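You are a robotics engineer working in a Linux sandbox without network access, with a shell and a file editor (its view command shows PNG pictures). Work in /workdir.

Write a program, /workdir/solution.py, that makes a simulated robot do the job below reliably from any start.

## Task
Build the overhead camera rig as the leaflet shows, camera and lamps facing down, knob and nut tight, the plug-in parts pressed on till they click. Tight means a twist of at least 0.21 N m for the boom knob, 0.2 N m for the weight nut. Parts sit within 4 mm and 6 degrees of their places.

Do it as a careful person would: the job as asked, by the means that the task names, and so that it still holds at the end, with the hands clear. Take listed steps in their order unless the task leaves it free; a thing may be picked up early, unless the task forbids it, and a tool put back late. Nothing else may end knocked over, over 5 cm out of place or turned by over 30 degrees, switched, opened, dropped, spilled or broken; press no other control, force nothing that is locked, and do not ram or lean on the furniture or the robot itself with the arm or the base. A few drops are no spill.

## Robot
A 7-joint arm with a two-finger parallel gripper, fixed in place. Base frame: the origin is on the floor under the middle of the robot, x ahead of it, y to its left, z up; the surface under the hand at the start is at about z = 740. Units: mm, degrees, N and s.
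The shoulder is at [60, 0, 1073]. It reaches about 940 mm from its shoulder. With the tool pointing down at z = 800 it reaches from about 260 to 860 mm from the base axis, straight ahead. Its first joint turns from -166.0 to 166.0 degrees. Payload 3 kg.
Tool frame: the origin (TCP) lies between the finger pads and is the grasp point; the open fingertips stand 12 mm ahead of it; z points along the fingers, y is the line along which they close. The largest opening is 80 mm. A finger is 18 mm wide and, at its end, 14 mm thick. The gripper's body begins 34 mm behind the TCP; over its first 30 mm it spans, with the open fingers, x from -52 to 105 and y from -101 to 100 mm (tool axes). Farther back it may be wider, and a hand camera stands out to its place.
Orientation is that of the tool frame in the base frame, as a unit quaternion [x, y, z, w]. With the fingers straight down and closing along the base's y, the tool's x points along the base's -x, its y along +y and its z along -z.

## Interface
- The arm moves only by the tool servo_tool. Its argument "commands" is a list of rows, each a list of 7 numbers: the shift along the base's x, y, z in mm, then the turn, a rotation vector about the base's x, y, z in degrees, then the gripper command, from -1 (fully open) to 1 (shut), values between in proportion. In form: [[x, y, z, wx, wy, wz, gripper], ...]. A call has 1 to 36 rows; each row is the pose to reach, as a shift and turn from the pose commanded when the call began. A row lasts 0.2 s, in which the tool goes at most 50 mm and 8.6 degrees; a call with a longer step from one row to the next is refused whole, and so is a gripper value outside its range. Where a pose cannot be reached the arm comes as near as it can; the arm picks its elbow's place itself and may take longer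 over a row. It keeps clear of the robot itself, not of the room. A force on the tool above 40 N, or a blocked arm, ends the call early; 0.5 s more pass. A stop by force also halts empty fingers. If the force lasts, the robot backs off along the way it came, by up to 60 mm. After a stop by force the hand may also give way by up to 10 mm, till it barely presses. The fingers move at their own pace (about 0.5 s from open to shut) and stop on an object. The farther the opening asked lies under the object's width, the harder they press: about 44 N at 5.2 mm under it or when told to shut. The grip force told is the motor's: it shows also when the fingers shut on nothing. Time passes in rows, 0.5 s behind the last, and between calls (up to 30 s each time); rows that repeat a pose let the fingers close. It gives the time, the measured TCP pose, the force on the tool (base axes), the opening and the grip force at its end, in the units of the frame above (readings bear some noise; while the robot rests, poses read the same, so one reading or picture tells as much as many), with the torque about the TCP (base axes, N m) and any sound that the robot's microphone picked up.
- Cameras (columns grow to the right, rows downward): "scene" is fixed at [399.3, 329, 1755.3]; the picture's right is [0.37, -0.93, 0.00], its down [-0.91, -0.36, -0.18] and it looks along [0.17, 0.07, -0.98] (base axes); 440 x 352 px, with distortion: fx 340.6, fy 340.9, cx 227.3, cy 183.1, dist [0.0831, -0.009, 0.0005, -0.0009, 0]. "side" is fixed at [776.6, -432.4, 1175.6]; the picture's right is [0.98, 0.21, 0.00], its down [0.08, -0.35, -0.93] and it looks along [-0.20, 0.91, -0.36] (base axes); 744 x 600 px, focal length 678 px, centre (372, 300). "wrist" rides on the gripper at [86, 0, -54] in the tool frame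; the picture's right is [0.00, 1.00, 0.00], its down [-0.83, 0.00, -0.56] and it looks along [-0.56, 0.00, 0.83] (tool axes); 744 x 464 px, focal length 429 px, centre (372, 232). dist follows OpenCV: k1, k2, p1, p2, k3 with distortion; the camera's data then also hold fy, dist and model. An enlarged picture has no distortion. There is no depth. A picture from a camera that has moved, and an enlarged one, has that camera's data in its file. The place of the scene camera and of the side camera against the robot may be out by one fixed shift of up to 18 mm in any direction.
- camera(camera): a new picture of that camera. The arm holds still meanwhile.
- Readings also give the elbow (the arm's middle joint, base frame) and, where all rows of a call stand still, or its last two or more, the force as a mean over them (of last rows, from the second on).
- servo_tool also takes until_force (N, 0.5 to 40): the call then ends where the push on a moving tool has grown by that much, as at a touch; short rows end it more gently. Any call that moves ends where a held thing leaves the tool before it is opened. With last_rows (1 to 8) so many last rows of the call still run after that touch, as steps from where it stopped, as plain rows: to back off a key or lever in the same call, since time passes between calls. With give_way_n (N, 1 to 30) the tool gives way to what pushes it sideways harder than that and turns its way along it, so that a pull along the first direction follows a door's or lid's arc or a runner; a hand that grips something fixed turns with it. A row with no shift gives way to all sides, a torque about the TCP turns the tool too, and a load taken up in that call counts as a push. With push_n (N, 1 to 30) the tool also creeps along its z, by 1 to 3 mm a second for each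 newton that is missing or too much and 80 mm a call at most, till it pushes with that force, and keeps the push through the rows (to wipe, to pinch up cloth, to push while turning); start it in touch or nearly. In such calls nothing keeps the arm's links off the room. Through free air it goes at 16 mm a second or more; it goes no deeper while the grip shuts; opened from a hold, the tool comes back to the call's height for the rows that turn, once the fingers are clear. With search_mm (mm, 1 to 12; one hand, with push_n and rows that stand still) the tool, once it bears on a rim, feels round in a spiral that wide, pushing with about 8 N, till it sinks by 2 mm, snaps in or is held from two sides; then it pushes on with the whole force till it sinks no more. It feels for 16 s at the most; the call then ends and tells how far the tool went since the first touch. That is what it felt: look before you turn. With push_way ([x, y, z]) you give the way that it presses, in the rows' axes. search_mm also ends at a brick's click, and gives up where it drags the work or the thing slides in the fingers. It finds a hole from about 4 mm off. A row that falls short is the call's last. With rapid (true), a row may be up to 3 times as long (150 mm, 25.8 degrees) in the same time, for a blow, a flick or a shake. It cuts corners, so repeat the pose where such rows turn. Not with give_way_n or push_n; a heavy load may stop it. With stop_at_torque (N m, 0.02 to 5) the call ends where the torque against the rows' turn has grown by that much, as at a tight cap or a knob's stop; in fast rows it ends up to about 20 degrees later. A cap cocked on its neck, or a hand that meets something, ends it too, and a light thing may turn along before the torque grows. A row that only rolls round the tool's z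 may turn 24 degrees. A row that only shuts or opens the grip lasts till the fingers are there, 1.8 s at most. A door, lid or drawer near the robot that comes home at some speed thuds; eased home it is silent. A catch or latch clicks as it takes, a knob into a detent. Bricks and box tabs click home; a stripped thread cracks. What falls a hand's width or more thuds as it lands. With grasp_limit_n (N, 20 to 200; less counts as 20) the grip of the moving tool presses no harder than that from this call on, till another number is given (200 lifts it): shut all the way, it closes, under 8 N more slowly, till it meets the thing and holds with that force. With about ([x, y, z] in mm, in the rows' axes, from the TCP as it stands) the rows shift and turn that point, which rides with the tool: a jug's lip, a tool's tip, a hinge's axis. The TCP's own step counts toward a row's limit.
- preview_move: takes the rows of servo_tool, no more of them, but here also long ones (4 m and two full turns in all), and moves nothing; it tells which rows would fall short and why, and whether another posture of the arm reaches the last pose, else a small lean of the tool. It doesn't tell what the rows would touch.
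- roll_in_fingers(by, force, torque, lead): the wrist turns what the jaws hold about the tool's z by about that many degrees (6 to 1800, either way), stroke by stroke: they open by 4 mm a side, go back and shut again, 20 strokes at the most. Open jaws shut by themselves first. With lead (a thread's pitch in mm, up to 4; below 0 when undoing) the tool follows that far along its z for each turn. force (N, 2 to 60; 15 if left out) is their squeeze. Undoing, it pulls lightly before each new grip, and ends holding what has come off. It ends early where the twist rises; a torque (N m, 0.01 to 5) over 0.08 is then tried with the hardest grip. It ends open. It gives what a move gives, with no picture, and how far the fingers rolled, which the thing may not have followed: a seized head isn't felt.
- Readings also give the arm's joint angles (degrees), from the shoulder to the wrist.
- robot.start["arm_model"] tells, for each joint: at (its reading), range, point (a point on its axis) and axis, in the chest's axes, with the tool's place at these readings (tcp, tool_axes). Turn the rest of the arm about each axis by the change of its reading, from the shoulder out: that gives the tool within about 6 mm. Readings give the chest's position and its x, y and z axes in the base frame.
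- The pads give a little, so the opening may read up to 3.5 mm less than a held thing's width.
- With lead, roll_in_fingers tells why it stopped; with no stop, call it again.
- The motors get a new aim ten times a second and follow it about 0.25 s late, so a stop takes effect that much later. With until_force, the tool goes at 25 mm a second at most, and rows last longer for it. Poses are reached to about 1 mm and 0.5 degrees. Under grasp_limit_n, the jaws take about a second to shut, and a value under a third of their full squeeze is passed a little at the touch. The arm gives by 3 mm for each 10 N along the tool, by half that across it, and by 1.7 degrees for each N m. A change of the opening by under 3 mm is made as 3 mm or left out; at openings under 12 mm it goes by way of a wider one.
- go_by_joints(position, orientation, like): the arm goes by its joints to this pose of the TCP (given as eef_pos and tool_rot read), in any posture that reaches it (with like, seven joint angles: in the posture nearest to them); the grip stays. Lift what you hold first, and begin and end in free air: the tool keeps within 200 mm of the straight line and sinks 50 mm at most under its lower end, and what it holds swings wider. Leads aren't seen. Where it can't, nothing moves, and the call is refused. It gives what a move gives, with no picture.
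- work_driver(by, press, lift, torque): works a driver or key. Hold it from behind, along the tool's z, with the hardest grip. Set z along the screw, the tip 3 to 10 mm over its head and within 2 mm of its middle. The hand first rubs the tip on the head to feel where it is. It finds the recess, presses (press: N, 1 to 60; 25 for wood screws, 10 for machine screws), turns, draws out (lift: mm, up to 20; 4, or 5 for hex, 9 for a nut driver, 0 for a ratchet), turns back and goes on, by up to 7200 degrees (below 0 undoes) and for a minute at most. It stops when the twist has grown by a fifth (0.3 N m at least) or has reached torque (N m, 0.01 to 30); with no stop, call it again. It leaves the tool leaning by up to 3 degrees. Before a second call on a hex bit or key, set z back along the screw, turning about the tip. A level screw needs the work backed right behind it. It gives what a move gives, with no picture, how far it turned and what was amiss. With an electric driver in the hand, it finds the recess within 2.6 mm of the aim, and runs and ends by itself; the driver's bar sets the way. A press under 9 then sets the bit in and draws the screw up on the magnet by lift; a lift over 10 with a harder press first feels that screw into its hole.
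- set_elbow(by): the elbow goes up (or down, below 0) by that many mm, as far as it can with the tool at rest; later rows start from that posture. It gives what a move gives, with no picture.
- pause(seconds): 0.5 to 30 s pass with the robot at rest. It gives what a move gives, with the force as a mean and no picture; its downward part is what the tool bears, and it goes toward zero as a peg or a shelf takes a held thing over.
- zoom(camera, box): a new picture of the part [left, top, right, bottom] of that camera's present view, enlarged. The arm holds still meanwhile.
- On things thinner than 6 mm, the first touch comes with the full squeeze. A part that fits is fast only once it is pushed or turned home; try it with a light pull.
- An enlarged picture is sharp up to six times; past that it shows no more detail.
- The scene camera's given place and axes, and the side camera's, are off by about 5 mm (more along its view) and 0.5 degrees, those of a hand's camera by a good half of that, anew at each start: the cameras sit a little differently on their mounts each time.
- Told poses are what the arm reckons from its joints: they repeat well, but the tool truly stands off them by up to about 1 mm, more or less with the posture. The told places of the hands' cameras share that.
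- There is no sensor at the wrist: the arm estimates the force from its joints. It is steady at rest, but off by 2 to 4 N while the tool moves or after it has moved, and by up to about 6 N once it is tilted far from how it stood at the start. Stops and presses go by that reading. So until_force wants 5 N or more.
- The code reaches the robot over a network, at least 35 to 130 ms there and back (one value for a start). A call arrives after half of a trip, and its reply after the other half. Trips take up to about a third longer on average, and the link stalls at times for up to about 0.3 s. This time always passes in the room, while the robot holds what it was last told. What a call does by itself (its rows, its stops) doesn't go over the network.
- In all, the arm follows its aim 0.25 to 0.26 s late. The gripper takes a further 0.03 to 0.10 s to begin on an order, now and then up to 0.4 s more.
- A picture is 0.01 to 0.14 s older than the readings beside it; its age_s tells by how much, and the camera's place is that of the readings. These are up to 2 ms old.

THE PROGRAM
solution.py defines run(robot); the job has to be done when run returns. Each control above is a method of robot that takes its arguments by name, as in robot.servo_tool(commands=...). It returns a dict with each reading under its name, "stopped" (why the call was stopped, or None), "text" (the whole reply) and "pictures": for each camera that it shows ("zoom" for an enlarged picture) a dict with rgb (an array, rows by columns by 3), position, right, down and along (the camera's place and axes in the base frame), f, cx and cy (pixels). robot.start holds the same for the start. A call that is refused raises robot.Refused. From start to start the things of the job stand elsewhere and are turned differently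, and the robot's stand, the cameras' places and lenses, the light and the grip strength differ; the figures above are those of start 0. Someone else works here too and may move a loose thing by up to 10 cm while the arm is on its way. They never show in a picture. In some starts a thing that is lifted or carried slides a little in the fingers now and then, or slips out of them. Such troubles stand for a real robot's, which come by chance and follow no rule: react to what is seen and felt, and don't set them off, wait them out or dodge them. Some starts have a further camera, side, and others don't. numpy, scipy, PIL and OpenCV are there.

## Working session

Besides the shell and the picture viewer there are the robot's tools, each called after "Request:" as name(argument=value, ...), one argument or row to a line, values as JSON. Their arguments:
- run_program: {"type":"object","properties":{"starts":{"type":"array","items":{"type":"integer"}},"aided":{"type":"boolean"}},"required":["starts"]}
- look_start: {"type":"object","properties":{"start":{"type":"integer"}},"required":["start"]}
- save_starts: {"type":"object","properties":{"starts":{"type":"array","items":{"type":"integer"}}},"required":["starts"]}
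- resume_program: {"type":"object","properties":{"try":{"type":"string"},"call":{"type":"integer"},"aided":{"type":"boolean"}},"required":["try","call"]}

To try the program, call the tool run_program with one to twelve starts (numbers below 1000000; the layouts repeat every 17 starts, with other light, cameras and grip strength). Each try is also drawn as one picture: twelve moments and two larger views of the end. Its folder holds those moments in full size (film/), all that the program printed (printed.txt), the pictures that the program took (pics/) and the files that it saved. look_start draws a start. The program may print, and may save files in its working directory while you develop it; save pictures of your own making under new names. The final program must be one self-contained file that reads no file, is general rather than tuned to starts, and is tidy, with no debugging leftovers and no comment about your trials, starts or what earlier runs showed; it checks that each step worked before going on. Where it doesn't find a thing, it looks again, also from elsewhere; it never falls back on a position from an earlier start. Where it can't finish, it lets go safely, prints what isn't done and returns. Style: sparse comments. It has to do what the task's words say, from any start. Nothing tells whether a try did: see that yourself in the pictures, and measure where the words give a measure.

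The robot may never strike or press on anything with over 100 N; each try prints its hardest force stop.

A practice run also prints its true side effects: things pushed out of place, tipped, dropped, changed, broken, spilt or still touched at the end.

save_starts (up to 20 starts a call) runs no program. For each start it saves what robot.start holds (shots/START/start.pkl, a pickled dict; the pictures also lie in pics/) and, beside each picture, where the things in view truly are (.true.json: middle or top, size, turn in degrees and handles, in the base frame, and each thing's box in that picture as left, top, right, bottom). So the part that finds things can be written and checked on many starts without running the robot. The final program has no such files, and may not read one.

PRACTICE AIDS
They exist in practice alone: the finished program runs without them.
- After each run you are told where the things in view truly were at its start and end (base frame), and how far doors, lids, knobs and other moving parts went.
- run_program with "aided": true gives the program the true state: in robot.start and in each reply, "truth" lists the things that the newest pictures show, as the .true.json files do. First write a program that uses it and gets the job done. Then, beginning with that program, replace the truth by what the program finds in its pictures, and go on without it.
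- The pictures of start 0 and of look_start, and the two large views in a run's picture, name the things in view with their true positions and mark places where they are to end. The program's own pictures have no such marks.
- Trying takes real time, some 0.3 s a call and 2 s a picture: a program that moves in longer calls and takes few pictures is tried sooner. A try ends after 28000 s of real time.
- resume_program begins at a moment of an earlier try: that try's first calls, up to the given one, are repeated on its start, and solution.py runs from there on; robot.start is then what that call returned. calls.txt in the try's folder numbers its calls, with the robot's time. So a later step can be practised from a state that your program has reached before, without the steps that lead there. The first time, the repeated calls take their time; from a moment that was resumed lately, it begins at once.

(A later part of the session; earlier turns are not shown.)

```bash
cd /workdir && cat dev/i_plan.py
```

```text
RANDOM = np.random.default_rng(0)


def grid(spans, step, most):
    lines = [np.linspace(lo, hi, min(most, int((hi - lo) / step) // 2 * 2 + 1)) for lo, hi in spans]
    return np.array(list(itertools.product(*lines)))


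@functools.cache
def holds(kind):
    """The tool's poses in a part's frame that grip it, with their widths, costs and a number for each bearing."""
    found = []
    for rank, (axis, faces, *spans) in enumerate(kind.grips):
        plane, y = np.delete(np.eye(3), axis, axis=0), np.eye(3)[axis]
        width, origin = (np.ptp(faces), y * np.mean(faces)) if np.ndim(faces) else (faces, y * kind.shape.middle)
        face = grid(spans, 1, 31) @ plane + origin
        tcps = grid([(lo - 10.5, hi + 10.5) for lo, hi in spans], 1.4, 25) @ plane + origin
        for angle, flip in itertools.product(np.radians(np.arange(0, 360, 15)), (1, -1)):
            z = np.array([np.cos(angle), np.sin(angle)]) @ plane
            R = np.c_[np.cross(flip * y, z), flip * y, z]
            u, w = ((face @ way) - (tcps @ way)[:, None] for way in (R[:, 0], z))
            touch = (np.abs(u) < 8.5) & (w > -8.5) & (w < 11.5)
            share = touch / (touch.sum(axis=1, keepdims=True) + 1e-9)
            mean_u, mean_w = (share * u).sum(axis=1), (share * w).sum(axis=1)
            length = np.sqrt(12 * np.abs((share * (u ** 2 + w ** 2)).sum(axis=1) - mean_u ** 2 - mean_w ** 2))
            own = kind.shape.cloud[::3] @ R - (tcps @ R)[:, None]
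            fouls = np.any((own[..., 2] < -31) & (np.abs(own[..., 0]) < 25), axis=1)
            cost = 30 / (length + 0.1) + np.abs(mean_u) / 3 + np.abs(mean_w) / 8 + 1.5 * (rank > 0)
            cost += np.linalg.norm(tcps[:, :2], axis=1) / (1 if kind.soft else 12) + 3 * (R[2] @ unit(EYE) > 0.9)
            bearing = len(found) and found[-1][3] + 1
            found += [(pose(tcps[i], R), width, cost[i], bearing) for i in np.flatnonzero((length > 6) & ~fouls)]
    return [np.array(column) for column in zip(*found)]


def lean_cost(degrees):
    return degrees / 25 + (degrees / 45) ** 3


@dataclasses.dataclass
class Stance:
    """How the hand stands at a part: back leads the open hand away, lift the loaded one."""

    T: np.ndarray
    load: Load
    opening: float
    back: np.ndarray
    lift: float
    q: np.ndarray
    cost: float

    @property
    def tool(self):
        return self.T @ self.load.hold


class Stand:
    """The poses that a part may have at one end of a move, among other things; a seat has a lead.

    whim adds chance to the costs, so that a move that failed is planned otherwise the next time.
    """

    def __init__(self, chain, bench, kind, poses, others, lead=None, whim=0):
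        self.chain, self.bench, self.kind, self.lead, self.whim = chain, bench, kind, lead, whim
        self.poses = np.array([T @ S for T in poses for S in kind.alike()])
        self.room = bench.room(others)

    def rough_costs(self):
        """For each pose and hold the cost of the hand's lean; infinite where the hand is too low."""
        H, widths = holds(self.kind)[:2]
        floors, index = np.unique(self.poses[:, 2].round(3), axis=0, return_inverse=True)
        costs = []
        for floor in floors - (0, 0, 0, self.bench.height):
            planes = floor @ H
            leaning = lean(-planes[:, :3])
            ok = (leaning < 78) & (planes[:, 3] > 13)
            ok[ok] = hand(int(widths.max()) + 8).above(planes[ok]) > -0.05
            costs.append(np.where(ok, lean_cost(leaning), np.inf))
        costs = np.array(costs, np.float32)[index.ravel()]
        if self.lead:
            costs[:, np.linalg.norm(H[:, :2, 3], axis=1) > 110] = np.inf
            costs[:, Hull(finger_boxes(40), self.kind.skirt).above(H[:, 2]) < -0.05] = np.inf
            if self.kind.joint == "screw":
                costs[:, (H[:, 2, 2] > -0.99) | (np.linalg.norm(H[:, :2, 3], axis=1) > 0.1)] = np.inf
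        return costs

    def stance(self, T, load):
        """The stance for one pose and hold, or None."""
        tool, lift = T @ load.hold, (self.lead or 12) + 8
        free = ((q, s) for q, s in self.chain.postures(tool) if self.room.spare_round(self.chain.forward(q)[1]) > 2)
        q, strain = next(free, (None, None))
        if q is None:
            return None
        if self.lead and self.kind.joint == "screw":
            if min(self.room.spare(hand(int(load.width) + 8), tool @ S) for S in self.kind.alike(30)) < -2:
                return None
        own = apply(inv(load.hold), self.kind.shape.cloud)

        def spare(shift, opening, loaded=False):
            moved = shifted(tool, shift)
            there, strain = self.chain.posture(moved, q, 5)
            if strain > 14 or np.abs(there - q).max() > 40:
                return -1
            room = self.room.spare_for(moved, self.chain.forward(there)[1], opening, load if loaded else None)
            return room if loaded else min(room, 5 + hand(opening).spare(own - shift @ tool[:3, :3]) * 10)

        for clear in (4,) if self.lead else (7, 4):
            opening = int(min(load.width + 2 * clear, 80))
            room = spare(0 * Z, opening)
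            if room < -0.05 or spare(lift * Z, load.width, True) < 0:
                continue
            for back in (-tool[:3, 2], Z):
                if all(spare(far * back, opening) >= 0 for far in (60, 30, 12)):
                    cost = strain / 2 + lean_cost(lean(-tool[:3, 2])) + 2 * (1 - room / 6).clip(0)
                    return Stance(T, load, opening, 60 * back, lift, q, cost + (clear < 7 and not self.lead))
        return None

    def best(self, load):
        """The cheapest stance for a hold, or None."""
        tools, hull = self.poses @ load.hold, hand(int(min(load.width + 8, 80)))
        easy = np.full(len(tools), np.inf)
        for i, tool in enumerate(tools):
            low = hull.above(tool[2] - (0, 0, 0, self.bench.height)) < -0.05
            if tool[2, 2] < -0.15 and not low and self.room.spare(hull, tool) > -0.05:
                easy[i] = self.chain.posture(tool)[1] / 2 + lean_cost(lean(-tool[:3, 2]))
        chance, best, best_cost = self.whim * RANDOM.random(len(tools)), None, np.inf
        for i in np.argsort(easy + chance):
            if easy[i] + chance[i] >= best_cost - 0.3:
                break
            stance = self.stance(self.poses[i], load)
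            if stance and stance.cost + chance[i] < best_cost:
                best, best_cost = stance, stance.cost + chance[i]
        return best


def transfer(*stands, patience=12):
    """The cheapest stances, one at each stand, that share a hold; None if there are none."""
    kind = stands[0].kind
    H, widths, costs, bearings = holds(kind)
    costs = costs + stands[0].whim * RANDOM.random(bearings.max() + 1)[bearings]
    least = costs + sum(stand.rough_costs().min(axis=0) for stand in stands)
    tried, best, best_cost = {}, None, np.inf
    for i in np.argsort(least):
        if least[i] >= best_cost - 0.5 or (best and patience < 2):
            break
        alike = tried.setdefault(bearings[i], [])
        if len(alike) > 2 or any(np.linalg.norm(H[i, :3, 3] - p) < 4 for p in alike):
            continue
        alike.append(H[i, :3, 3])
        patience -= bool(best)
        stances = []
        for stand in stands:
            stances.append(stand.best(Load(kind, H[i], widths[i])))
            if not stances[-1]:
                break
        else:
            cost = costs[i] + sum(stance.cost for stance in stances)
            if cost < best_cost:
                best, best_cost = stances, cost
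    return best


def roomy_sites(bench, shoulder, things):
    """Poses for the rig's base, the best first: well on the table and out of the arm's way to the things."""
    P, inland = bench.spots()
    P = P[(inland(P) > 90) & (np.abs(np.linalg.norm((P - shoulder)[:, :2], axis=1) - 550) < 150)]
    cloud = np.vstack([apply(T, shape.corners) for shape, T in things])[:, :2]
    lanes = cKDTree(np.vstack([cloud + far * unit(shoulder[:2] - cloud) for far in range(0, 250, 40)]))
    P = P[cKDTree(cloud).query(P[:, :2])[0] > 100]
    yaws = np.radians(np.arange(0, 360, 15))
    outline = np.array([[0, 0, 0], [-90, 0, 0], [70, 0, 0], [145, 70, 0], [145, -70, 0]])
    F = P[:, None, None] + outline @ spins(Z, yaws).transpose(0, 2, 1)
    reach = np.abs(np.linalg.norm((F - shoulder)[..., :2], axis=-1) - 550).max(axis=2)
    mark = lanes.query(F[..., :2])[0].clip(0, 150).mean(axis=2) + inland(F).min(axis=2).clip(0, 160)
    mark = mark - (reach - 140).clip(0) - 0.1 * np.linalg.norm(P[:, :2] - cloud.mean(axis=0), axis=1)[:, None]
    sites = []
    while len(sites) < 5 and mark.max(initial=-np.inf) > -np.inf:
        i, k = np.unravel_index(mark.argmax(), mark.shape)
        sites.append(pose(P[i], spins(Z, yaws[k])))
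        mark[np.ix_(np.linalg.norm(P - P[i], axis=1) < 100, np.cos(yaws - yaws[k]) > 0)] = -np.inf
    return sites


def parking_spots(bench, shoulder, things, kind, near):
    """A few free places on the table that are easy to reach."""
    P, inland = bench.spots()
    cloud = np.vstack([apply(T, shape.cloud) for shape, T in things])
    radius = min(kind.shape.radius, 60)
    room = cKDTree(cloud[:, :2]).query(P[:, :2])[0] - radius
    high = cKDTree(np.vstack([cloud[cloud[:, 2] > bench.height + 70, :2], shoulder[:2]])).query(P[:, :2])[0]
    reach = np.abs(np.linalg.norm((P - shoulder)[:, :2], axis=1) - 540)
    mark = room.clip(0, 90) + high.clip(0, 200) / 2 + inland(P).clip(0, 150) / 2 - (reach - 60).clip(0)
    mark -= 0.1 * np.linalg.norm(P - near, axis=1)
    mark[(room < 20) | (inland(P) < radius + 30)] = -np.inf
    spots = []
    while len(spots) < 4 and mark.max(initial=-np.inf) > -np.inf:
        spots.append(P[mark.argmax()])
        mark[np.linalg.norm(P - spots[-1], axis=1) < 90] = -np.inf
    return spots


def waypoints(chain, ends, trail):
    """Sets of postures that may lie on a way between two others, the plainest first."""
    near = list(trail)
    for q in ends:
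        T = chain.forward(q)[0]
        inward = unit((chain.shoulder - T[:3, 3]) * (1, 1, 0))
        high, aside = max(chain.shoulder[2] + 90 - T[2, 3], 20) * Z, np.cross(inward, Z)
        ways = [50 * Z, 120 * Z, high, -70 * T[:3, 2], -160 * T[:3, 2], 70 * inward + 50 * Z, 120 * inward + high,
                60 * aside + 50 * Z, -60 * aside + 50 * Z]
        home = pose(chain.shoulder + 100 * Z - 430 * inward, np.c_[inward, aside, -Z])
        options = [chain.posture(shifted(T, way), q, 8) for way in ways] + [chain.posture(home)]
        near += [there for there, strain in options if strain < 14]
    yield near
    for _ in range(3):
        about = [q + RANDOM.normal(0, 5, 7) * RANDOM.uniform(0.3, 3) - (0, 5, 0, 0, 0, 0, 0) for q in ends * 25]
        high = ends[0] + RANDOM.random((20, 7)) * (ends[1] - ends[0]) - np.outer(RANDOM.uniform(10, 45, 20), np.eye(7)[1])
        near = near + [q for q in (*about, *high) if chain.strain(q) < 14]
        yield near


def find_way(chain, room, ends, opening, load, trail):
    """Postures between which the arm can swing to a goal, each with the speed that the room there allows."""
    tools, speeds = [chain.forward(q)[0] for q in ends], {}
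    given = np.array([min(12, room.spare_for(*chain.forward(q), opening, load)) - 1 for q in ends])

    def speed(a, b, length):
        n, pace = int(length + np.abs(a - b).max()) // 12 + 2, 1.0
        for s in (1, 0, *RANDOM.permutation(np.arange(1, n)) / n):
            T, balls = chain.forward(a + s * (b - a))
            far = np.array([sum(gap(T, end)) for end in tools])
            spare = room.spare_for(T, balls, opening, load)
            near_self = np.linalg.norm((T[:3, 3] - chain.shoulder)[:2]) < 250
            if near_self or T[2, 2] > -0.1 or spare < min(8, *(given + 0.08 * (far - 250).clip(0))):
                return 0
            pace = pace if spare > min(11, *(given + 0.15 * far)) else 0.3
        return pace

    usable = functools.cache(lambda *q: speed(np.array(q), np.array(q), 0))
    for points in waypoints(chain, ends, trail):
        nodes = np.array(ends + [q for q in points if usable(*q)])
        spots = np.array([chain.forward(q)[0][:3, 3] for q in nodes])
        lengths = np.linalg.norm(spots - spots[:, None], axis=2) + np.abs(nodes - nodes[:, None]).max(axis=2)
        while len(speeds) < 1500:
            costs = lengths + 90
            for leg, pace in speeds.items():
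                costs[leg] = costs[leg] / pace ** 2 if pace else np.inf
            far, before = dijkstra(costs, indices=1, return_predecessors=True)
            if far[0] == np.inf:
                break
            way = [0]
            while way[-1] != 1:
                way.append(before[way[-1]])
            legs = list(zip(way, way[1:]))
            new = [leg for leg in legs if leg not in speeds]
            if not new:
                return [(nodes[leg[1]], speeds[leg]) for leg in legs]
            for a, b in {new[0], new[-1]}:
                speeds[a, b] = speeds[b, a] = speed(nodes[a], nodes[b], lengths[a, b])
    return []


class Part:
    """A place in the rig, and the pose of the thing that is meant for it (None while unknown)."""

    def __init__(self, kind, parent=None, at=(0, 0, 0), lead=0):
        self.kind, self.parent, self.at, self.lead = kind, parent, at, lead
        self.T, self.last, self.fast, self.misses = None, None, kind.joint == "loose", 0
        self.built = self.perched = self.tumbled = self.missing = self.blocked = False

    def lose(self, near):
        self.T, self.last, self.built, self.perched = None, near.copy(), False, False

    @property
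    def item(self):
        return self.kind.shape, self.T

    @property
    def seat(self):
        return self.parent.T @ pose(self.at)


def parts_list():
    """The parts in the leaflet's order; the lead is how far each slides into its seat."""
    base = Part(BASE)
    thick = Part(THICK, base, (0, 0, 20), 21)
    thin = Part(THIN, thick, (0, 0, 85), 19)
    boom = Part(BOOM, thin, (0, 0, 79.8), 32)
    camera = Part(CAMERA, boom, (135, 0, -8.1), 23)
    microphone = Part(MICROPHONE, boom, (62, 0, 13.6), 11)
    return [
        base, thick, thin, boom, Part(KNOB, thin, (0, 0, 99.6), 13),
        *(Part(WEIGHT, boom, (-70, 0, 13.6 + 10 * k), 42 - 10 * k) for k in range(3)),
        Part(NUT, boom, (-70, 0, 43.6), 12), camera, Part(BATTERY, camera, (0, 0, 38), 5),
        *(Part(LAMP, boom, (135, side * 62, -2.2), 14) for side in (1, -1)),
        microphone, Part(WINDSHIELD, microphone, (0, 0, 30), 18)]


def assembled(parts, site):
    """The parts' poses in the finished rig."""
    poses = {parts[0]: site}
    for part in parts[1:]:
        poses[part] = poses[part.parent] @ pose(part.at)
    return poses


def effort(chain, bench, parts, site, limit):
    """How much work it is to build at a site, up to a limit, and the parts that would be out of reach there."""
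    now, blocked, total = {part: part.T for part in parts}, [], 0
    for part, seat in assembled(parts, site).items():
        T, now[part] = now[part], None
        if part.parent and total < limit:
            others = [(p.kind.shape, U) for p, U in now.items() if U is not None]
            source = [] if T is None else [Stand(chain, bench, part.kind, [T], others)]
            target = Stand(chain, bench, part.kind, [seat], others, part.lead)
            stances = transfer(*source, target, patience=1)
            if stances:
                total += sum(stance.cost for stance in stances) / 8
            elif not transfer(target, patience=1):
                total += 100
            else:
                total += 3
                blocked += [] if transfer(*source, patience=1) else [part]
        now[part] = seat
    return total, blocked
```

```bash
cd /workdir && sed -i 's/2 \* (1 - room \/ 6).clip(0)/2 * max(1 - room \/ 6, 0)/' dev/i_plan.py && cat dev/k_job.py
```

```text
PITCH, TWIST, THREAD, SQUASH = 1.25, 0.38, 7.5, 12


class Handler(Scout):
    """Picks parts up and puts them down."""

    def __init__(self, robot):
        super().__init__(robot)
        self.site, self.carried, self.way_out, self.whim = None, None, Z, 0

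    def future(self):
        """The parts that are yet to come on the rig, at their places."""
        poses = assembled(self.parts, self.base.T if self.base.built else self.site)
        return [(part.kind.shape, T) for part, T in poses.items() if not part.built]

    def stand(self, part, poses, lead=None, more=()):
        return Stand(self.chain, self.bench, part.kind, poses, [*self.things(part), *more], lead, self.whim)

    def creep(self, tool, step=4.0):
        """A slow straight move that gives up at a touch."""
        for _ in range(3):
            self.arm.line(tool, step, until_force=7)
            if not self.arm.stopped:
                return self.arm.reach(tool, step)
        if gap(self.arm.tool, tool)[0] > 1.5:
            raise Trouble("the hand met something")

    def take(self, part, stance):
        """Grip and lift a part; False if things turn out to lie otherwise than planned for."""
        arm, planned, known = self.arm, part.T, len(self.things())
        self.way_out = Z
        self.travel(shifted(stance.tool, stance.back), stance.q)
        arm.open(stance.opening)
        views = [self.look()]
        self.examine(part, views)
        self.refresh(views, part)
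        far, angle = gap(*(T @ pose(part.kind.shape.middle) for T in (planned, part.T)))
        if far > 4 or angle > 6 or len(self.things()) < known:
            return False
        self.way_out = unit(stance.back)
        self.creep(shifted(part.T @ inv(planned) @ stance.tool, stance.back * 0.5))
        self.examine(part, views + [self.look()])
        self.creep(part.T @ inv(planned) @ stance.tool)
        arm.open(stance.load.width - SQUASH if part.kind.soft else 0)
        log("grip", part.kind.name, stance.load.width, arm.opening, arm.squeeze, arm.force)  # DEV
        if arm.squeeze < 2 or abs(arm.opening + 0.5 - stance.load.width) > 4 + SQUASH * part.kind.soft:
            arm.open(stance.opening)
            raise Trouble(f"the fingers missed the {part.kind.name}")
        arm.load, self.carried = dataclasses.replace(stance.load, width=arm.opening), part
        self.gauge([self.look()])
        if part.perched:
            arm.line(shifted(arm.tool, part.lead * Z), 3, until_force=12)
            if arm.stopped:
                self.let_go(part, stance)
                raise Trouble(f"the {part.kind.name} is stuck")
        part.lose(arm.tool[:3, 3])
        self.way_out = Z
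        arm.line(shifted(arm.tool, stance.lift * Z), 8)
        return True

    def press(self, goal, force, idle, slant=0 * Z):
        """Go down till the hand bears with a force or there is a click; gives the height left above the goal."""
        arm, touch = self.arm, np.inf
        for _ in range(30):
            felt, left = arm.force - idle, arm.tool[2, 3] - goal[2, 3]
            if "snap" in arm.sounds or felt[2] > force or left < -4:
                break
            if felt[2] < 4 and 1.5 < left < touch - 3:
                arm.line(shifted(arm.tool, -(left + 0.5) * Z), 1.2, until_force=6)
                touch = arm.tool[2, 3] - goal[2, 3]
            else:
                side = (felt - felt[2] * slant)[:2]
                arm.shift((*(side - side.clip(-3, 3)) * 0.12, -np.clip((force - felt[2]) / 3, 0.8, 2)))
        log("press", force, arm.force - idle, arm.tool[:3, 3] - goal[:3, 3], arm.sounds)  # DEV
        return arm.tool[2, 3] - goal[2, 3]

    def ease(self, idle):
        """Give way till the hand barely bears on anything."""
        for _ in range(4):
            felt = self.arm.force - idle
            if np.linalg.norm(felt) > 5:
                self.arm.shift(felt * (0.12, 0.12, 0.35))

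    def let_go(self, part, stance):
        arm = self.arm
        part.T, self.way_out = arm.tool @ inv(arm.load.hold), unit(stance.back)
        arm.open(stance.opening)
        arm.line(shifted(arm.tool, stance.back), 10)

    def set_down(self, part, stance):
        """Put the held part on the table."""
        arm = self.arm
        self.travel(shifted(stance.T @ arm.load.hold, (stance.lift + 10) * Z), stance.q)
        self.gauge([self.look()])
        goal = stance.T @ arm.load.hold
        arm.reach(shifted(goal, 12 * Z), 6)
        idle, arm.sounds = arm.force, ""
        if self.press(goal, 5 + 20 * (part is self.base), idle) > 8:
            raise Trouble(f"the {part.kind.name} does not get down on the table")
        self.let_go(part, stance)
        part.T, part.blocked, part.tumbled = stance.T, False, abs(stance.T[2, 2]) < 0.7 or part.tumbled
        self.bench.claim(*part.item)
        self.examine(part, [self.look()])

    def parking(self, part, rest, spot):
        """The stand for a part at a free spot; a lying one points across the arm, which can then lean along it."""
        heading = np.arctan2(rest[1, 2], rest[0, 2])
        if abs(rest[2, 2]) < 0.7:
            yaws = np.radians(self.bearing(spot) + np.array([90, -90, 60, -60, 120, -120])) - heading
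        else:
            yaws = np.radians(np.arange(0, 360 / part.kind.symmetry, 30) if part.kind.symmetry else [0])
        poses = [placed(shifted(rest, self.bench.height * Z), (*spot[:2], yaw)) for yaw in yaws]
        inland = self.bench.spots()[1]
        near = cKDTree(np.vstack([apply(T, shape.cloud)[:, :2] for shape, T in self.things(part)]))
        clouds = (apply(T, part.kind.shape.cloud) for T in poses)
        poses = [T for T, P in zip(poses, clouds) if inland(P).min() > 15 and near.query(P[:, :2])[0].min() > 12]
        return poses and self.stand(part, poses, more=[] if part.kind in (BASE, BOOM) else self.future())

    def parkings(self, part, rests, near):
        """Stands for a part at free spots, the best first."""
        spots = parking_spots(self.bench, self.chain.shoulder, self.things(part) + self.future(), part.kind, near)
        return filter(None, (self.parking(part, rest, spot) for rest, spot in itertools.product(rests, spots)))

    def plan_aside(self, part, patience=1):
        """Stances that set a part down where it is easier to take, more upright if that can be done."""
        source = self.stand(part, [part.T])
        rests = [r for r in sorted(part.kind.rests, key=lambda r: -r[2, 2]) if r[2, 2] > part.T[2, 2] - 0.5]
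        stands = self.parkings(part, rests, part.T[:3, 3]) if transfer(source, patience=1) else ()
        return next(filter(None, (transfer(source, stand, patience=patience) for stand in stands)), None)

    def move(self, part, stances):
        """Carry out a planned move over the table; False if there is no plan."""
        if stances:
            log("aside", part.kind.name, stances[1].T[:3, 3], round(stances[1].T[2, 2]), [round(float(s.cost), 1) for s in stances])  # DEV
        if stances and self.take(part, stances[0]):
            self.set_down(part, stances[1])
        return bool(stances)

    def unload(self):
        """Put the held part down at a free spot, in one of its ways of resting if that can be done."""
        arm, part = self.arm, self.carried
        for stand in self.parkings(part, part.kind.rests, arm.tool[:3, 3]):
            if stance := stand.best(arm.load):
                return self.set_down(part, stance)
        for spot in parking_spots(self.bench, self.chain.shoulder, self.things(), part.kind, arm.tool[:3, 3]):
            with contextlib.suppress(NoWay):
                R = turn(Z, self.bearing(spot) - self.bearing(arm.tool[:3, 3])) @ arm.tool[:3, :3]
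                self.travel(pose(spot + (2 * part.kind.shape.radius + 60) * Z, R))
                return self.lay_down()
        raise Trouble(f"there is no place to put the {part.kind.name} down")

    def lay_down(self):
        """Lower the held part till it bears on something, and leave it there."""
        arm = self.arm
        arm.line(shifted(arm.tool, (self.bench.height - arm.tool[2, 3]) * Z), 3, until_force=6)
        arm.open(arm.opening + 14)
        self.carried.lose(arm.tool[:3, 3])
        arm.line(shifted(arm.tool, -80 * arm.tool[:3, 2]), 10)

    @contextlib.contextmanager
    def supposing(self, poses):
        """Plan as if parts had other poses, or none."""
        real = {part: part.T for part in poses}
        for part, T in poses.items():
            part.T = T
        yield
        for part, T in real.items():
            part.T = T

    def stroke(self, group, push):
        """Where the shut fingertips start to push things along, with the posture there; None if there's no room."""
        foot, way = group[0], unit(push)
        own, side = apply(foot.T, foot.kind.shape.cloud), np.cross(Z, way)
        before, after = self.room(), self.bench.room(self.things(*group))
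        leans = sorted(itertools.product((0, 25, -25, 45, -45), repeat=2), key=lambda pair: np.hypot(*pair))
        for (tilt, roll), flip in itertools.product(leans[:21], (1, -1)):
            R = turn(side, tilt) @ turn(way, roll) @ np.c_[flip * way, -flip * side, -Z]
            tool = pose(apply(foot.T, foot.kind.core) - 12 * R[:, 2], R)
            tool[2, 3] += own[:, 2].min() + 2 - hand(0).above(tool[2])
            while hand(0).spare(apply(inv(tool), own)) < 4:
                tool = shifted(tool, -2 * way)
            q, back = self.chain.posture(tool)[0], -60 * R[:, 2]
            stops = [(before, s * back) for s in (0, 0.5, 1)] + [(after, s * push) for s in (0.3, 0.6, 1.1)]
            if q is not None and all(self.fits(room, shifted(tool, d), q) for room, d in (*stops, (after, push + back))):
                return tool, q
        return None

    def fits(self, room, tool, q):
        there, strain = self.chain.posture(tool, q, 5)
        return strain < 12 and np.abs(there - q).max() < 45 and room.spare_for(*self.chain.forward(there), 0) > 0

    def pushes(self, group):
        """The shifts over which things can slide on the table without meeting others."""
        inland, others = self.bench.spots()[1], self.things(*group)
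        cloud = np.vstack([apply(part.T, part.kind.shape.cloud[::2]) for part in group])
        foot = cloud[cloud[:, 2] < cloud[:, 2].min() + 25]
        ways = RANDOM.permutation(Rod.spokes(spread(12, 1) + RANDOM.random()))
        for far, way in itertools.product((45, 90, 140), ways):
            path = np.vstack([cloud + s * way for s in range(far, 0, -10)])
            local = (apply(inv(T), path) for _, T in others)
            near = (P[np.linalg.norm(P - shape.middle, axis=1) < shape.radius] for (shape, _), P in zip(others, local))
            deepest = max(shape.depth(P).max(initial=0) for (shape, _), P in zip(others, near))
            if deepest < 2 and min(inland(foot + s * far * way).min() - 30 * s for s in (0.5, 1)) > 0:
                yield far * way

    def shove(self, group, plan):
        """Push a part, or the parts of the rig, over the table so that a plan can be made; False if no push helps."""
        arm, foot = self.arm, group[0]
        for push in self.pushes(group):
            stroke = self.stroke(group, push)
            with self.supposing({part: shifted(part.T, push) for part in group}):
                if not (stroke and plan()):
                    continue
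            tool, q = stroke
            log("shove", foot.kind.name, push, round(lean(-tool[:3, 2])))  # DEV
            arm.open(0)
            self.way_out = -tool[:3, 2]
            self.travel(shifted(tool, 60 * self.way_out), q)
            self.creep(tool)
            arm.line(shifted(tool, push + 5 * unit(push)), 3, until_force=28)
            done = (arm.tool - tool)[:3, 3] * (1, 1, 0) - 5 * unit(push)
            for part in group:
                part.T = shifted(part.T, done)
            arm.line(shifted(arm.tool, -8 * unit(push)), 4)
            arm.line(shifted(arm.tool, 60 * self.way_out), 10)
            if foot.built:
                self.confirm_rig(self.circle(apply(foot.T, 100 * Z), [(-60, -5), (60, -5)], (300, 370, 440)))
            else:
                foot.lose(apply(foot.T, foot.kind.core))
            return True
        return False

    def make_room(self, part, plan):
        """Move neighbours, the part itself or the rig so that a plan for the part can be made; False if nothing helps."""
        loose = [p for p in self.parts[1:] if p is not part and p.T is not None and not (p.built or p.perched)]
        loose = sorted(loose, key=lambda p: cKDTree(apply(p.T, p.kind.shape.corners)).query(part.T[:3, 3])[0])[:4]
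        for gone in [*([p] for p in loose), loose]:
            with self.supposing(dict.fromkeys(gone)):
                helps = plan()
            if helps and any(self.move(other, self.plan_aside(other, 4)) for other in gone):
                return True
        rig = [p for p in self.parts if p.built or p.perched]
        return any(self.shove(group, plan) for group in ([part] * (not part.perched), rig) if group)

    def loosen(self, part):
        """One move that makes a part easier to take; False if there is none."""
        return self.move(part, self.plan_aside(part, 4)) or self.make_room(part, lambda: self.plan_aside(part))


class Builder(Handler):
    """Puts the parts on in their order, checking each."""

    def fetch(self, part):
        """One move that brings a part nearer to its seat; gives the stance there once the part is in hand."""
        twins = [p for p in self.parts if p.kind is part.kind and not p.built and p.T is not None]
        for twin in [part] if part.perched else sorted(twins, key=lambda p: gap(p.T, self.base.T)[0]):
            stances = transfer(self.stand(twin, [twin.T]), self.stand(twin, [part.seat], part.lead))
            if stances:
                part.T, twin.T, part.tumbled, twin.tumbled = twin.T, part.T, twin.tumbled, part.tumbled
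                log("fetch", part.kind.name, [(round(s.cost, 1), round(lean(-s.tool[:3, 2]))) for s in stances], stances[0].load.hold[:3, 3])  # DEV
                return stances[1] if self.take(part, stances[0]) else None
        if not self.loosen(part):
            raise Trouble(f"the hand can't get at the {part.kind.name}")
        return None

    def aim(self, part, stance):
        """Look at the held part and its seat from close by; gives the seat, turned as the stance has it."""
        arm, parent = self.arm, part.parent
        above = shifted(nearest_alike(part.kind, part.seat, stance.T) @ arm.load.hold, (part.lead + 6) * Z)
        tools = self.lookouts(self.look(), above, stance.q, apply(part.seat, part.lead * Z), parent)
        views = self.look_from(tools, stance.q)
        if not views:
            raise NoWay(f"there is no way to the seat of the {part.kind.name}")
        self.gauge(views)
        self.confirm_rig(views)
        return nearest_alike(part.kind, self.seat_in(views, part), stance.T)

    def seat_in(self, views, part):
        """A part's seat, measured on the nearby edges of what bears it."""
        parent, within = part.parent, (apply(part.seat, part.lead / 2 * Z), 55)
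        others = self.rig(parent, part) + ([(part.kind.shape, part.seat)] if part.T is not None else [])
        D, score = fit([parent.item], views, (1, 1, 0.6, 0.3, 0.3, 2), others, (1.2, 0.6, 0.3), within=within)
        log("aim", round(score, 2), (D @ part.seat - part.seat)[:3, 3], rotvec(D))  # DEV
        return D @ part.seat if score > AGREE else part.seat

    def slant(self, part):
        """The sideways share of a push on a part that keeps the rig from tipping."""
        lever = part.seat[:3, 3] - self.base.T[:3, 3]
        return 0.4 * lever * (1, 1, 0) / max(lever[2], 200)

    def feel(self, idle):
        """Slide the held part round on a rim in a widening spiral; True once it sinks."""
        arm, at = self.arm, 0 * Z
        arm.shift(0.4 * ((arm.force - idle)[2] - 8) * Z)
        top, turns = arm.tool[2, 3], 4.5 * np.sqrt(spread(80, 1))
        for piece in (0.7 * turns[:, None] * Rod.spokes(turns)).reshape(-1, 5, 3):
            arm.follow([shifted(arm.tool, p - at) for p in piece])
            at = piece[-1]
            if arm.tool[2, 3] < top - 1.5:
                log("felt", at)  # DEV
                return True
        arm.shift(-at)
        return False

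    def insert(self, part, goal, idle):
        """Let the held part into its seat; False if it stays on the rim or meets nothing."""
        arm, within = self.arm, THREAD + 2.5 if part.kind.joint == "screw" else min(0.6 * part.lead, 4)
        for force in (8, 12, 11, 11, 11):
            left = self.press(goal, force, idle)
            if "snap" in arm.sounds or left < within:
                return "snap" in arm.sounds or left > -4 or (arm.force - idle)[2] > 4
            if force > 8 and not self.feel(idle):
                break
        return False

    def put_on(self, part, stance):
        """Bring the held part over its seat, let it in and make it fast."""
        arm, joint = self.arm, part.kind.joint
        seat = self.aim(part, stance)
        self.travel(shifted(seat @ arm.load.hold, (part.lead + 6) * Z), stance.q)
        self.gauge([self.look()])
        goal = seat @ arm.load.hold
        arm.reach(shifted(goal, (part.lead + 3) * Z), 4)
        idle, arm.sounds = arm.force, ""
        entered = self.insert(part, goal, idle)
        if entered and joint == "snap":
            self.press(goal, 31, idle, self.slant(part))
            part.fast = "snap" in arm.sounds
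        self.ease(idle)
        if not entered:
            arm.line(shifted(arm.tool, (goal[2, 3] + part.lead + 10 - arm.tool[2, 3]) * Z), 2, until_force=12)
            if not arm.stopped:
                raise Trouble(f"the {part.kind.name} does not go in")
            self.ease(idle)
        part.perched = True
        if entered and joint == "screw":
            part.T = arm.tool @ inv(arm.load.hold)
            arm.open(stance.opening)
            self.screw_down(part)
        else:
            self.let_go(part, stance)

    def over(self, part, height, opening):
        """Bring the upright hand over a part on the rig; gives its pose with the TCP at a height on the part."""
        room, best = self.bench.room(self.things(part)), (-np.inf, None, None)
        for yaw in range(0, 360, 15):
            tool = pose(apply(part.T, height * Z), turn(Z, yaw) @ DOWN)
            q, strain = self.chain.posture(tool)
            if strain < 11:
                mark = min(room.spare_for(*self.chain.forward(q), opening), 6) - strain - abs(q[6] - self.arm.q[6]) / 60
                best = max(best, (mark, tool, q), key=lambda b: b[0])
        if best[1] is None:
            raise Trouble(f"the arm can't stand over the {part.kind.name}")
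        self.way_out = Z
        self.travel(shifted(best[1], 45 * Z), best[2])
        self.arm.open(opening)
        return best[1]

    def screw_down(self, part):
        """Turn a knob or nut till it is tight; one that went tight before it was down is first undone."""
        arm, lowest = self.arm, part.seat[2, 3] + 15.5
        spot = apply(part.T, 15.5 * Z)
        for by in [-720] * part.fast + [1800] + [900] * 4:
            arm.reach(pose(spot, turn(Z, rotvec(arm.tool[:3, :3] @ DOWN)[2]) @ DOWN), 5)
            arm.roll(by, np.sign(by) * PITCH, TWIST * (1 if by > 0 else 1.5))
            log("roll", arm.stopped, arm.tool[:3, 3] - part.seat[:3, 3], arm.sounds, DEV["tail"])  # DEV
            spot[2] = max(min(arm.tool[2, 3], lowest + THREAD), lowest)
            part.fast = by > 0 and "twist" in str(arm.stopped)
            if by > 0 and arm.stopped:
                break
        arm.open(part.kind.grips[0][1] + 10)
        arm.line(shifted(arm.tool, 60 * Z), 10)

    def push_home(self, part):
        """Press on a plug-in part with the shut fingers, harder than any of them needs."""
        arm = self.arm
        tool = self.over(part, part.kind.shape.size[2] + 12, 0)
        self.creep(shifted(tool, 6 * Z))
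        idle, arm.sounds = arm.force, ""
        self.press(tool, 33, idle, self.slant(part))
        part.fast = "snap" in arm.sounds or (arm.force - idle)[2] > 33
        self.ease(idle)
        arm.line(shifted(tool, 50 * Z), 10)

    def judge(self, part, views):
        """Find a part at or just above its seat; it counts as built if it is fast and home."""
        seat, kind, fits = self.seat_in(views, part), part.kind, []
        for up in (0, 4, 8, 14):
            start = shifted(seat, up * Z)
            D, score = fit([(kind.shape, start)], views, (1.5, 1.5, 3, 2, 2, 3), self.rig(part), (2, 1, 0.5))
            fits.append((score - 0.003 * up, D @ start))
        score, T = max(fits, key=lambda f: f[0])
        paint = match(kind, T, uncovered(views, []))
        off, angle = apply(T, kind.shape.middle) - apply(seat, kind.shape.middle), gap(T, seat)[1]
        log("judge", kind.name, round(score, 2), round(paint, 2), off, round(angle, 1), part.fast)  # DEV
        part.T, part.perched = T, score > 0.35 and paint > 0.3
        home = np.linalg.norm(off) < 3.2 and off[2] < (2.5 if kind.joint == "loose" else 1.5) and angle < 5.5
        part.built = part.perched and part.fast and home
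        if part.built:
            found = inv(seat) @ T
            part.T = part.seat @ pose(found[:3, 3] * (1, 1, 0), turn(Z, rotvec(found)[2]))

    def inspect(self, part):
        """Look at a part that should be on its seat, from near by and, if that leaves a doubt, from all round."""
        arm, views = self.arm, [self.look()]
        top = apply(part.seat, part.kind.shape.size[2] * Z)
        views += self.look_from(self.lookouts(views[0], arm.tool, arm.q, top, part), arm.q)
        self.track(views)
        self.judge(part, views)
        if not part.perched or (part.fast and not part.built):
            views += self.circle(top, [(-70, 0), (0, -20), (70, 0)], (180, 240, 300))
            self.confirm_rig(views)
            self.judge(part, views)
        if not part.perched:
            part.lose(top)
            part.fast = part.kind.joint == "loose"

    def advance(self, part):
        """One step towards a part being home."""
        joint, near = part.kind.joint, part.perched and gap(part.T, part.seat)[0]
        if self.arm.load:
            stance = self.stand(part, [part.seat], part.lead).best(self.arm.load)
            if not stance:
                return self.unload()
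            self.put_on(part, stance)
        elif part.perched and joint == "screw" and near < THREAD + 2.5:
            self.over(part, 15.5, part.kind.grips[0][1] + 12)
            self.screw_down(part)
        elif part.perched and joint == "snap" and near < 3.5:
            self.push_home(part)
        elif stance := self.fetch(part):
            self.put_on(part, stance)
        else:
            return None
        return self.inspect(part)

    def regroup(self, part):
        """Get the hand out of whatever it was doing, and see what became of the part."""
        arm, carried = self.arm, self.carried
        if carried and carried.T is None and not arm.load and not carried.missing:
            carried.lose(arm.tool[:3, 3])
            arm.open(min(carried.kind.grips[0][1] + 12, 80))
        if self.room().spare_for(*self.chain.forward(arm.q), arm.opening, arm.load) < 10:
            arm.line(shifted(arm.tool, 40 * self.way_out), 4, until_force=12)
        if part is carried and part.parent and part.parent.built and not arm.load:
            if part.perched or (part.T is None and np.linalg.norm((part.last - part.seat[:3, 3])[:2]) < 50):
                part.T = part.seat if part.T is None else part.T
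                self.inspect(part)

    def persist(self, part, step, done):
        """Repeat a step till it is done, looking for lost parts and recovering from mishaps on the way."""
        searches = 0
        for _ in range(24):
            if done():
                return
            lost = [p for p in self.parts if p.T is None and (p is part or not p.missing)]
            self.whim = 2 * max(part.misses - 1, 0)
            try:
                if self.arm.load and (self.carried is not part or part.misses % 3 == 0 or step != self.advance):
                    self.unload()
                elif lost and not self.arm.load:
                    searches += part.missing
                    self.search(lost[0])
                else:
                    step(part)
            except Trouble as trouble:
                log("TROUBLE", trouble, self.arm.tool[:3, 3].round(), self.arm.opening, self.arm.squeeze)  # DEV
                part.misses += 1
                if part.misses > 8:
                    raise
                with contextlib.suppress(Trouble):
                    self.regroup(part)
            if searches > 0 and part.missing:
                raise Trouble(f"the {part.kind.name} is not to be seen")
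        raise Trouble(f"the {part.kind.name} does not get to its place")

    def choose_site(self, stay=False):
        """Choose where the rig will stand and point, and note the parts that it would put out of reach."""
        best = (np.inf, [], None)
        for S in BASE.alike():
            site = self.base.T @ S
            best = min(best, (*effort(self.chain, self.bench, self.parts, site, best[0]), site), key=lambda b: b[0])
        for site in roomy_sites(self.bench, self.chain.shoulder, self.things(self.base)) if best[0] > 16 and not stay else ():
            work, blocked = effort(self.chain, self.bench, self.parts, site, best[0] - 4)
            best = min(best, (work + 4, blocked, site), key=lambda b: b[0])
        log("site", round(best[0], 1), best[2][:3, 3], best[2][:3, 0], gap(best[2], self.base.T)[0], [p.kind.name for p in best[1]])  # DEV
        self.site = best[2]
        for part in self.parts:
            part.blocked = part in best[1]

    def place_base(self, base):
        if gap(base.T, self.site)[0] < 15:
            base.T, base.built = nearest_alike(BASE, base.T, self.site), True
            return

        def plan():
            return transfer(self.stand(base, [base.T]), self.stand(base, [self.site]))

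        if not (self.move(base, plan()) or self.make_room(base, plan)):
            self.choose_site(stay=True)

    def clear_away(self, part):
        part.blocked = self.loosen(part) and part.blocked

    def review(self):
        """Look the whole rig over for parts that have been knocked off."""
        views = self.circle(apply(self.parts[3].T, (70, 0, 20)), [(-70, 0), (0, -20), (70, 0)], (260, 320, 380))
        self.track(views)
        for part in self.parts[9:] if views else ():
            self.judge(part, views)
            if not part.built:
                self.inspect(part)

    def work(self):
        self.survey()
        self.choose_site()
        self.persist(self.base, self.place_base, lambda: self.base.built)
        for part in self.parts:
            self.persist(part, self.clear_away, lambda: not part.blocked)
        for _ in range(2):
            for part in self.parts[1:]:
                self.persist(part, self.advance, lambda: part.built)
            self.review()
            if all(part.built for part in self.parts):
                break

    def retire(self):
        """Put down what is held and lift the hand clear."""
        with contextlib.suppress(Trouble):
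            if self.arm.load:
                self.unload()
        with contextlib.suppress(Trouble):
            if self.arm.load:
                self.lay_down()
            self.overlook(NEAR_ROW[:1], self.bench.centre)


def run(robot):
    builder = Builder(robot)
    try:
        builder.work()
    except Trouble as trouble:
        print(f"Stopped: {trouble}.")
    builder.retire()
    undone = [part.kind.name for part in builder.parts if not part.built]
    print("Not done: " + ", ".join(undone) if undone else "The rig is built.")
```

```bash
cd /workdir && cat dev/dry.py && (timeout 560 python3 dev/dry.py 0 6 2>&1 | tail -20 > /tmp/d1.txt &  timeout 560 python3 dev/dry.py 7 13 2>&1 | tail -20 > /tmp/d2.txt; wait; cat /tmp/d1.txt /tmp/d2.txt)
```

```text
"""dry.py FIRST LAST [slip share]: the planner on made-up layouts, with perfect eyes and no physics"""
__name__='x'; exec(open('/workdir/dev/show.py').read())
import time,traceback
np.set_printoptions(precision=0,suppress=True,linewidth=200)
W=pickle.load(open('/workdir/dev/worlds.pkl','rb')); ST=pickle.load(open('/workdir/shots/0/start.pkl','rb')); LINES=[]; DEV={'tail':0}
def log(*a): LINES.append(' '.join(map(str,a)))
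class Robot:
    start=ST
    class Refused(Exception): pass
class DryArm(Arm):
    def follow(self,poses,**o):
        for T in poses:
            q,s=self.chain.posture(T,self.q,5)
            if q is None or s>40: raise Trouble('DRY unreachable')
            self.q,self.tool=q,T
    def shift(self,by=(0,0,0),rows=3,**o): self.follow([shifted(self.tool,by)])
    def swing(self,q,speed): self.q,self.tool=q,self.chain.forward(q)[0]
    def open(self,o): self.load=None; self.opening=o if o>20 or not self.want else self.want; self.squeeze=40; self.want=0
    def look(self): return View(dict(rgb=np.zeros((464,744,3),np.uint8),f=429,cx=372,cy=232),self.tool,self.mount,[(fingers(round(self.opening)),self.tool)])
def fits(J,part,T,room,spots):
    P=apply(T,part.kind.shape.cloud); m=apply(T,part.kind.shape.middle); r=np.linalg.norm((m-chain.shoulder)[:2])
    if not 300<r<(835 if part.kind in(BOOM,BASE,THICK) else 884) or spots(P).min()<12: return False
    for s,U in J.things(part):
        if np.linalg.norm(apply(U,s.middle)-m)<s.radius+part.kind.shape.radius+room+5:
            if s.depth(apply(inv(U),P)).max()>0 or part.kind.shape.depth(apply(inv(T)@U,s.cloud)).max()>0: return False
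            if room and cKDTree(apply(U,s.cloud)[:,:2]).query(P[:,:2])[0].min()<room: return False
    return True
_lose=Part.lose
def lose(self,near): self.was=self.T; _lose(self,near)
Part.lose=lose
class Dry(Builder):
    def __init__(self,seed,slips):
        global Arm
        super().__init__(Robot); self.arm=DryArm(Robot); self.arm.want=0; self.rng=np.random.default_rng(seed); self.seed,self.slips,self.fell=seed,slips,{}
    def survey(self):
        rng=self.rng; w=W[sorted(W)[self.seed%len(W)]]; B=self.bench=Bench(740,w['centre']); B.add_leaflet(*w['leaf']); B.bare,B.clutter=w['bare'],w['clutter']; self.inland=B.spots()[1]
        self.overlook(NEAR_ROW[:1],B.centre); self.charted=True
        for k in [0,3,1,2,*range(4,15)]:
            p=self.parts[k]; T=w['parts'][k]
            while self.seed>=len(W) and not(k in(0,3) and T is w['parts'][k] and rng.random()<.6 and fits(self,p,T,5,self.inland)):
                xy=apply(w['leaf'][0],(rng.uniform(-340,425),rng.uniform(-500,-10),0))
                T=placed(shifted(p.kind.rests[0],740*Z),(*xy[:2],rng.uniform(0,7)))
                if fits(self,p,T,18,self.inland): break
            p.T=T
    def examine(self,*a): pass
    gauge=refresh=confirm_rig=ease=find_rig=examine
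    def track(self,*a): return 1
    def seat_in(self,views,part): return part.seat
    def press(self,goal,*a): self.arm.line(goal); self.arm.sounds='snap'; return 0
    def creep(self,tool,step=4): self.arm.stopped=None; self.arm.line(tool,10)
    def judge(self,part,views): part.T,part.perched,part.built=part.seat,True,True
    def screw_down(self,part): part.fast=True; self.arm.line(shifted(self.arm.tool,60*Z))
    def inspect(self,part):
        if part not in self.fell: super().inspect(part)
        else: part.lose(self.arm.tool[:3,3])
    def take(self,part,stance):
        was=part.T; _open=self.arm.open
        def op(o): self.arm.want=stance.load.width if o<stance.load.width-3 else 0; _open(o)
        self.arm.open=op
        try: r=super().take(part,stance)
        finally: del self.arm.open
        rng=self.rng
        if r and part is not self.base and rng.random()<self.slips:
            while True:
                xy=self.base.T[:3,3]+rng.normal(0,90,3) if rng.random()<.5 else was[:3,3]+rng.random()*(self.base.T-was)[:3,3]+rng.normal(0,50,3)
                on=np.linalg.norm((xy-self.base.T[:3,3])[:2])<55 and part.kind is not BOOM
                T=placed(shifted(part.kind.rests[rng.integers(len(part.kind.rests))],(740.1+20*on)*Z),(*xy[:2],rng.uniform(0,7)))
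                if fits(self,part,T,0,self.inland): break
            self.fell[part]=T; self.arm.load=None; self.arm.opening=0
            raise Trouble(f'DRY slip {part.kind.name} up{T[2,2]:.0f} at {apply(inv(self.base.T)@T,part.kind.shape.middle)}')
        return r
    def lay_down(self): raise Trouble('DRY lay_down')
    def search(self,part):
        if part in self.fell: part.T,part.tumbled=self.fell.pop(part),True
        elif part.last is not None and getattr(part,'was',None) is not None:
            T=part.was; T=shifted(T,(740.1-apply(T,part.kind.shape.corners)[:,2].min())*Z) if np.linalg.norm((apply(T,part.kind.core)-self.base.T[:3,3])[:2])>65 else T
            part.T,part.tumbled=T,True
        else: part.missing=True
def one(seed,slips):
    LINES.clear(); t=time.time(); J=Dry(seed,slips); end='ok'
    try: J.work()
    except Trouble as e: end=f'FAIL {e}'
    except Exception: end='CRASH '+traceback.format_exc()[-400:]
    open(f'/tmp/dry{seed}.txt','w').write('\n'.join(LINES)+'\n'); n=lambda w:sum(w in l for l in LINES)
    print(seed,f"{time.time()-t:.0f}s slip{n('DRY slip')} aside{n('aside')} shove{n('shove')} trouble{n('TROUBLE')-n('DRY slip')} noway{n('no free way')+n('no way to')}",end,flush=True); return J
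if len(sys.argv)>2:
    for seed in range(int(sys.argv[1]),int(sys.argv[2])+1): one(seed,float(sys.argv[3]) if len(sys.argv)>3 else 0)
0 41s slip0 aside2 shove0 trouble0 noway0 ok
1 67s slip0 aside2 shove0 trouble0 noway0 ok
2 37s slip0 aside2 shove0 trouble0 noway0 ok
3 33s slip0 aside0 shove0 trouble0 noway0 ok
4 48s slip0 aside2 shove0 trouble0 noway0 ok
5 38s slip0 aside0 shove0 trouble0 noway0 ok
6 33s slip0 aside1 shove0 trouble0 noway0 ok
7 47s slip0 aside2 shove0 trouble0 noway0 ok
8 70s slip0 aside3 shove0 trouble0 noway0 ok
9 44s slip0 aside3 shove1 trouble0 noway0 ok
10 47s slip0 aside1 shove0 trouble0 noway0 ok
11 37s slip0 aside1 shove0 trouble0 noway0 ok
12 32s slip0 aside1 shove0 trouble0 noway0 ok
13 33s slip0 aside1 shove0 trouble0 noway0 ok
```

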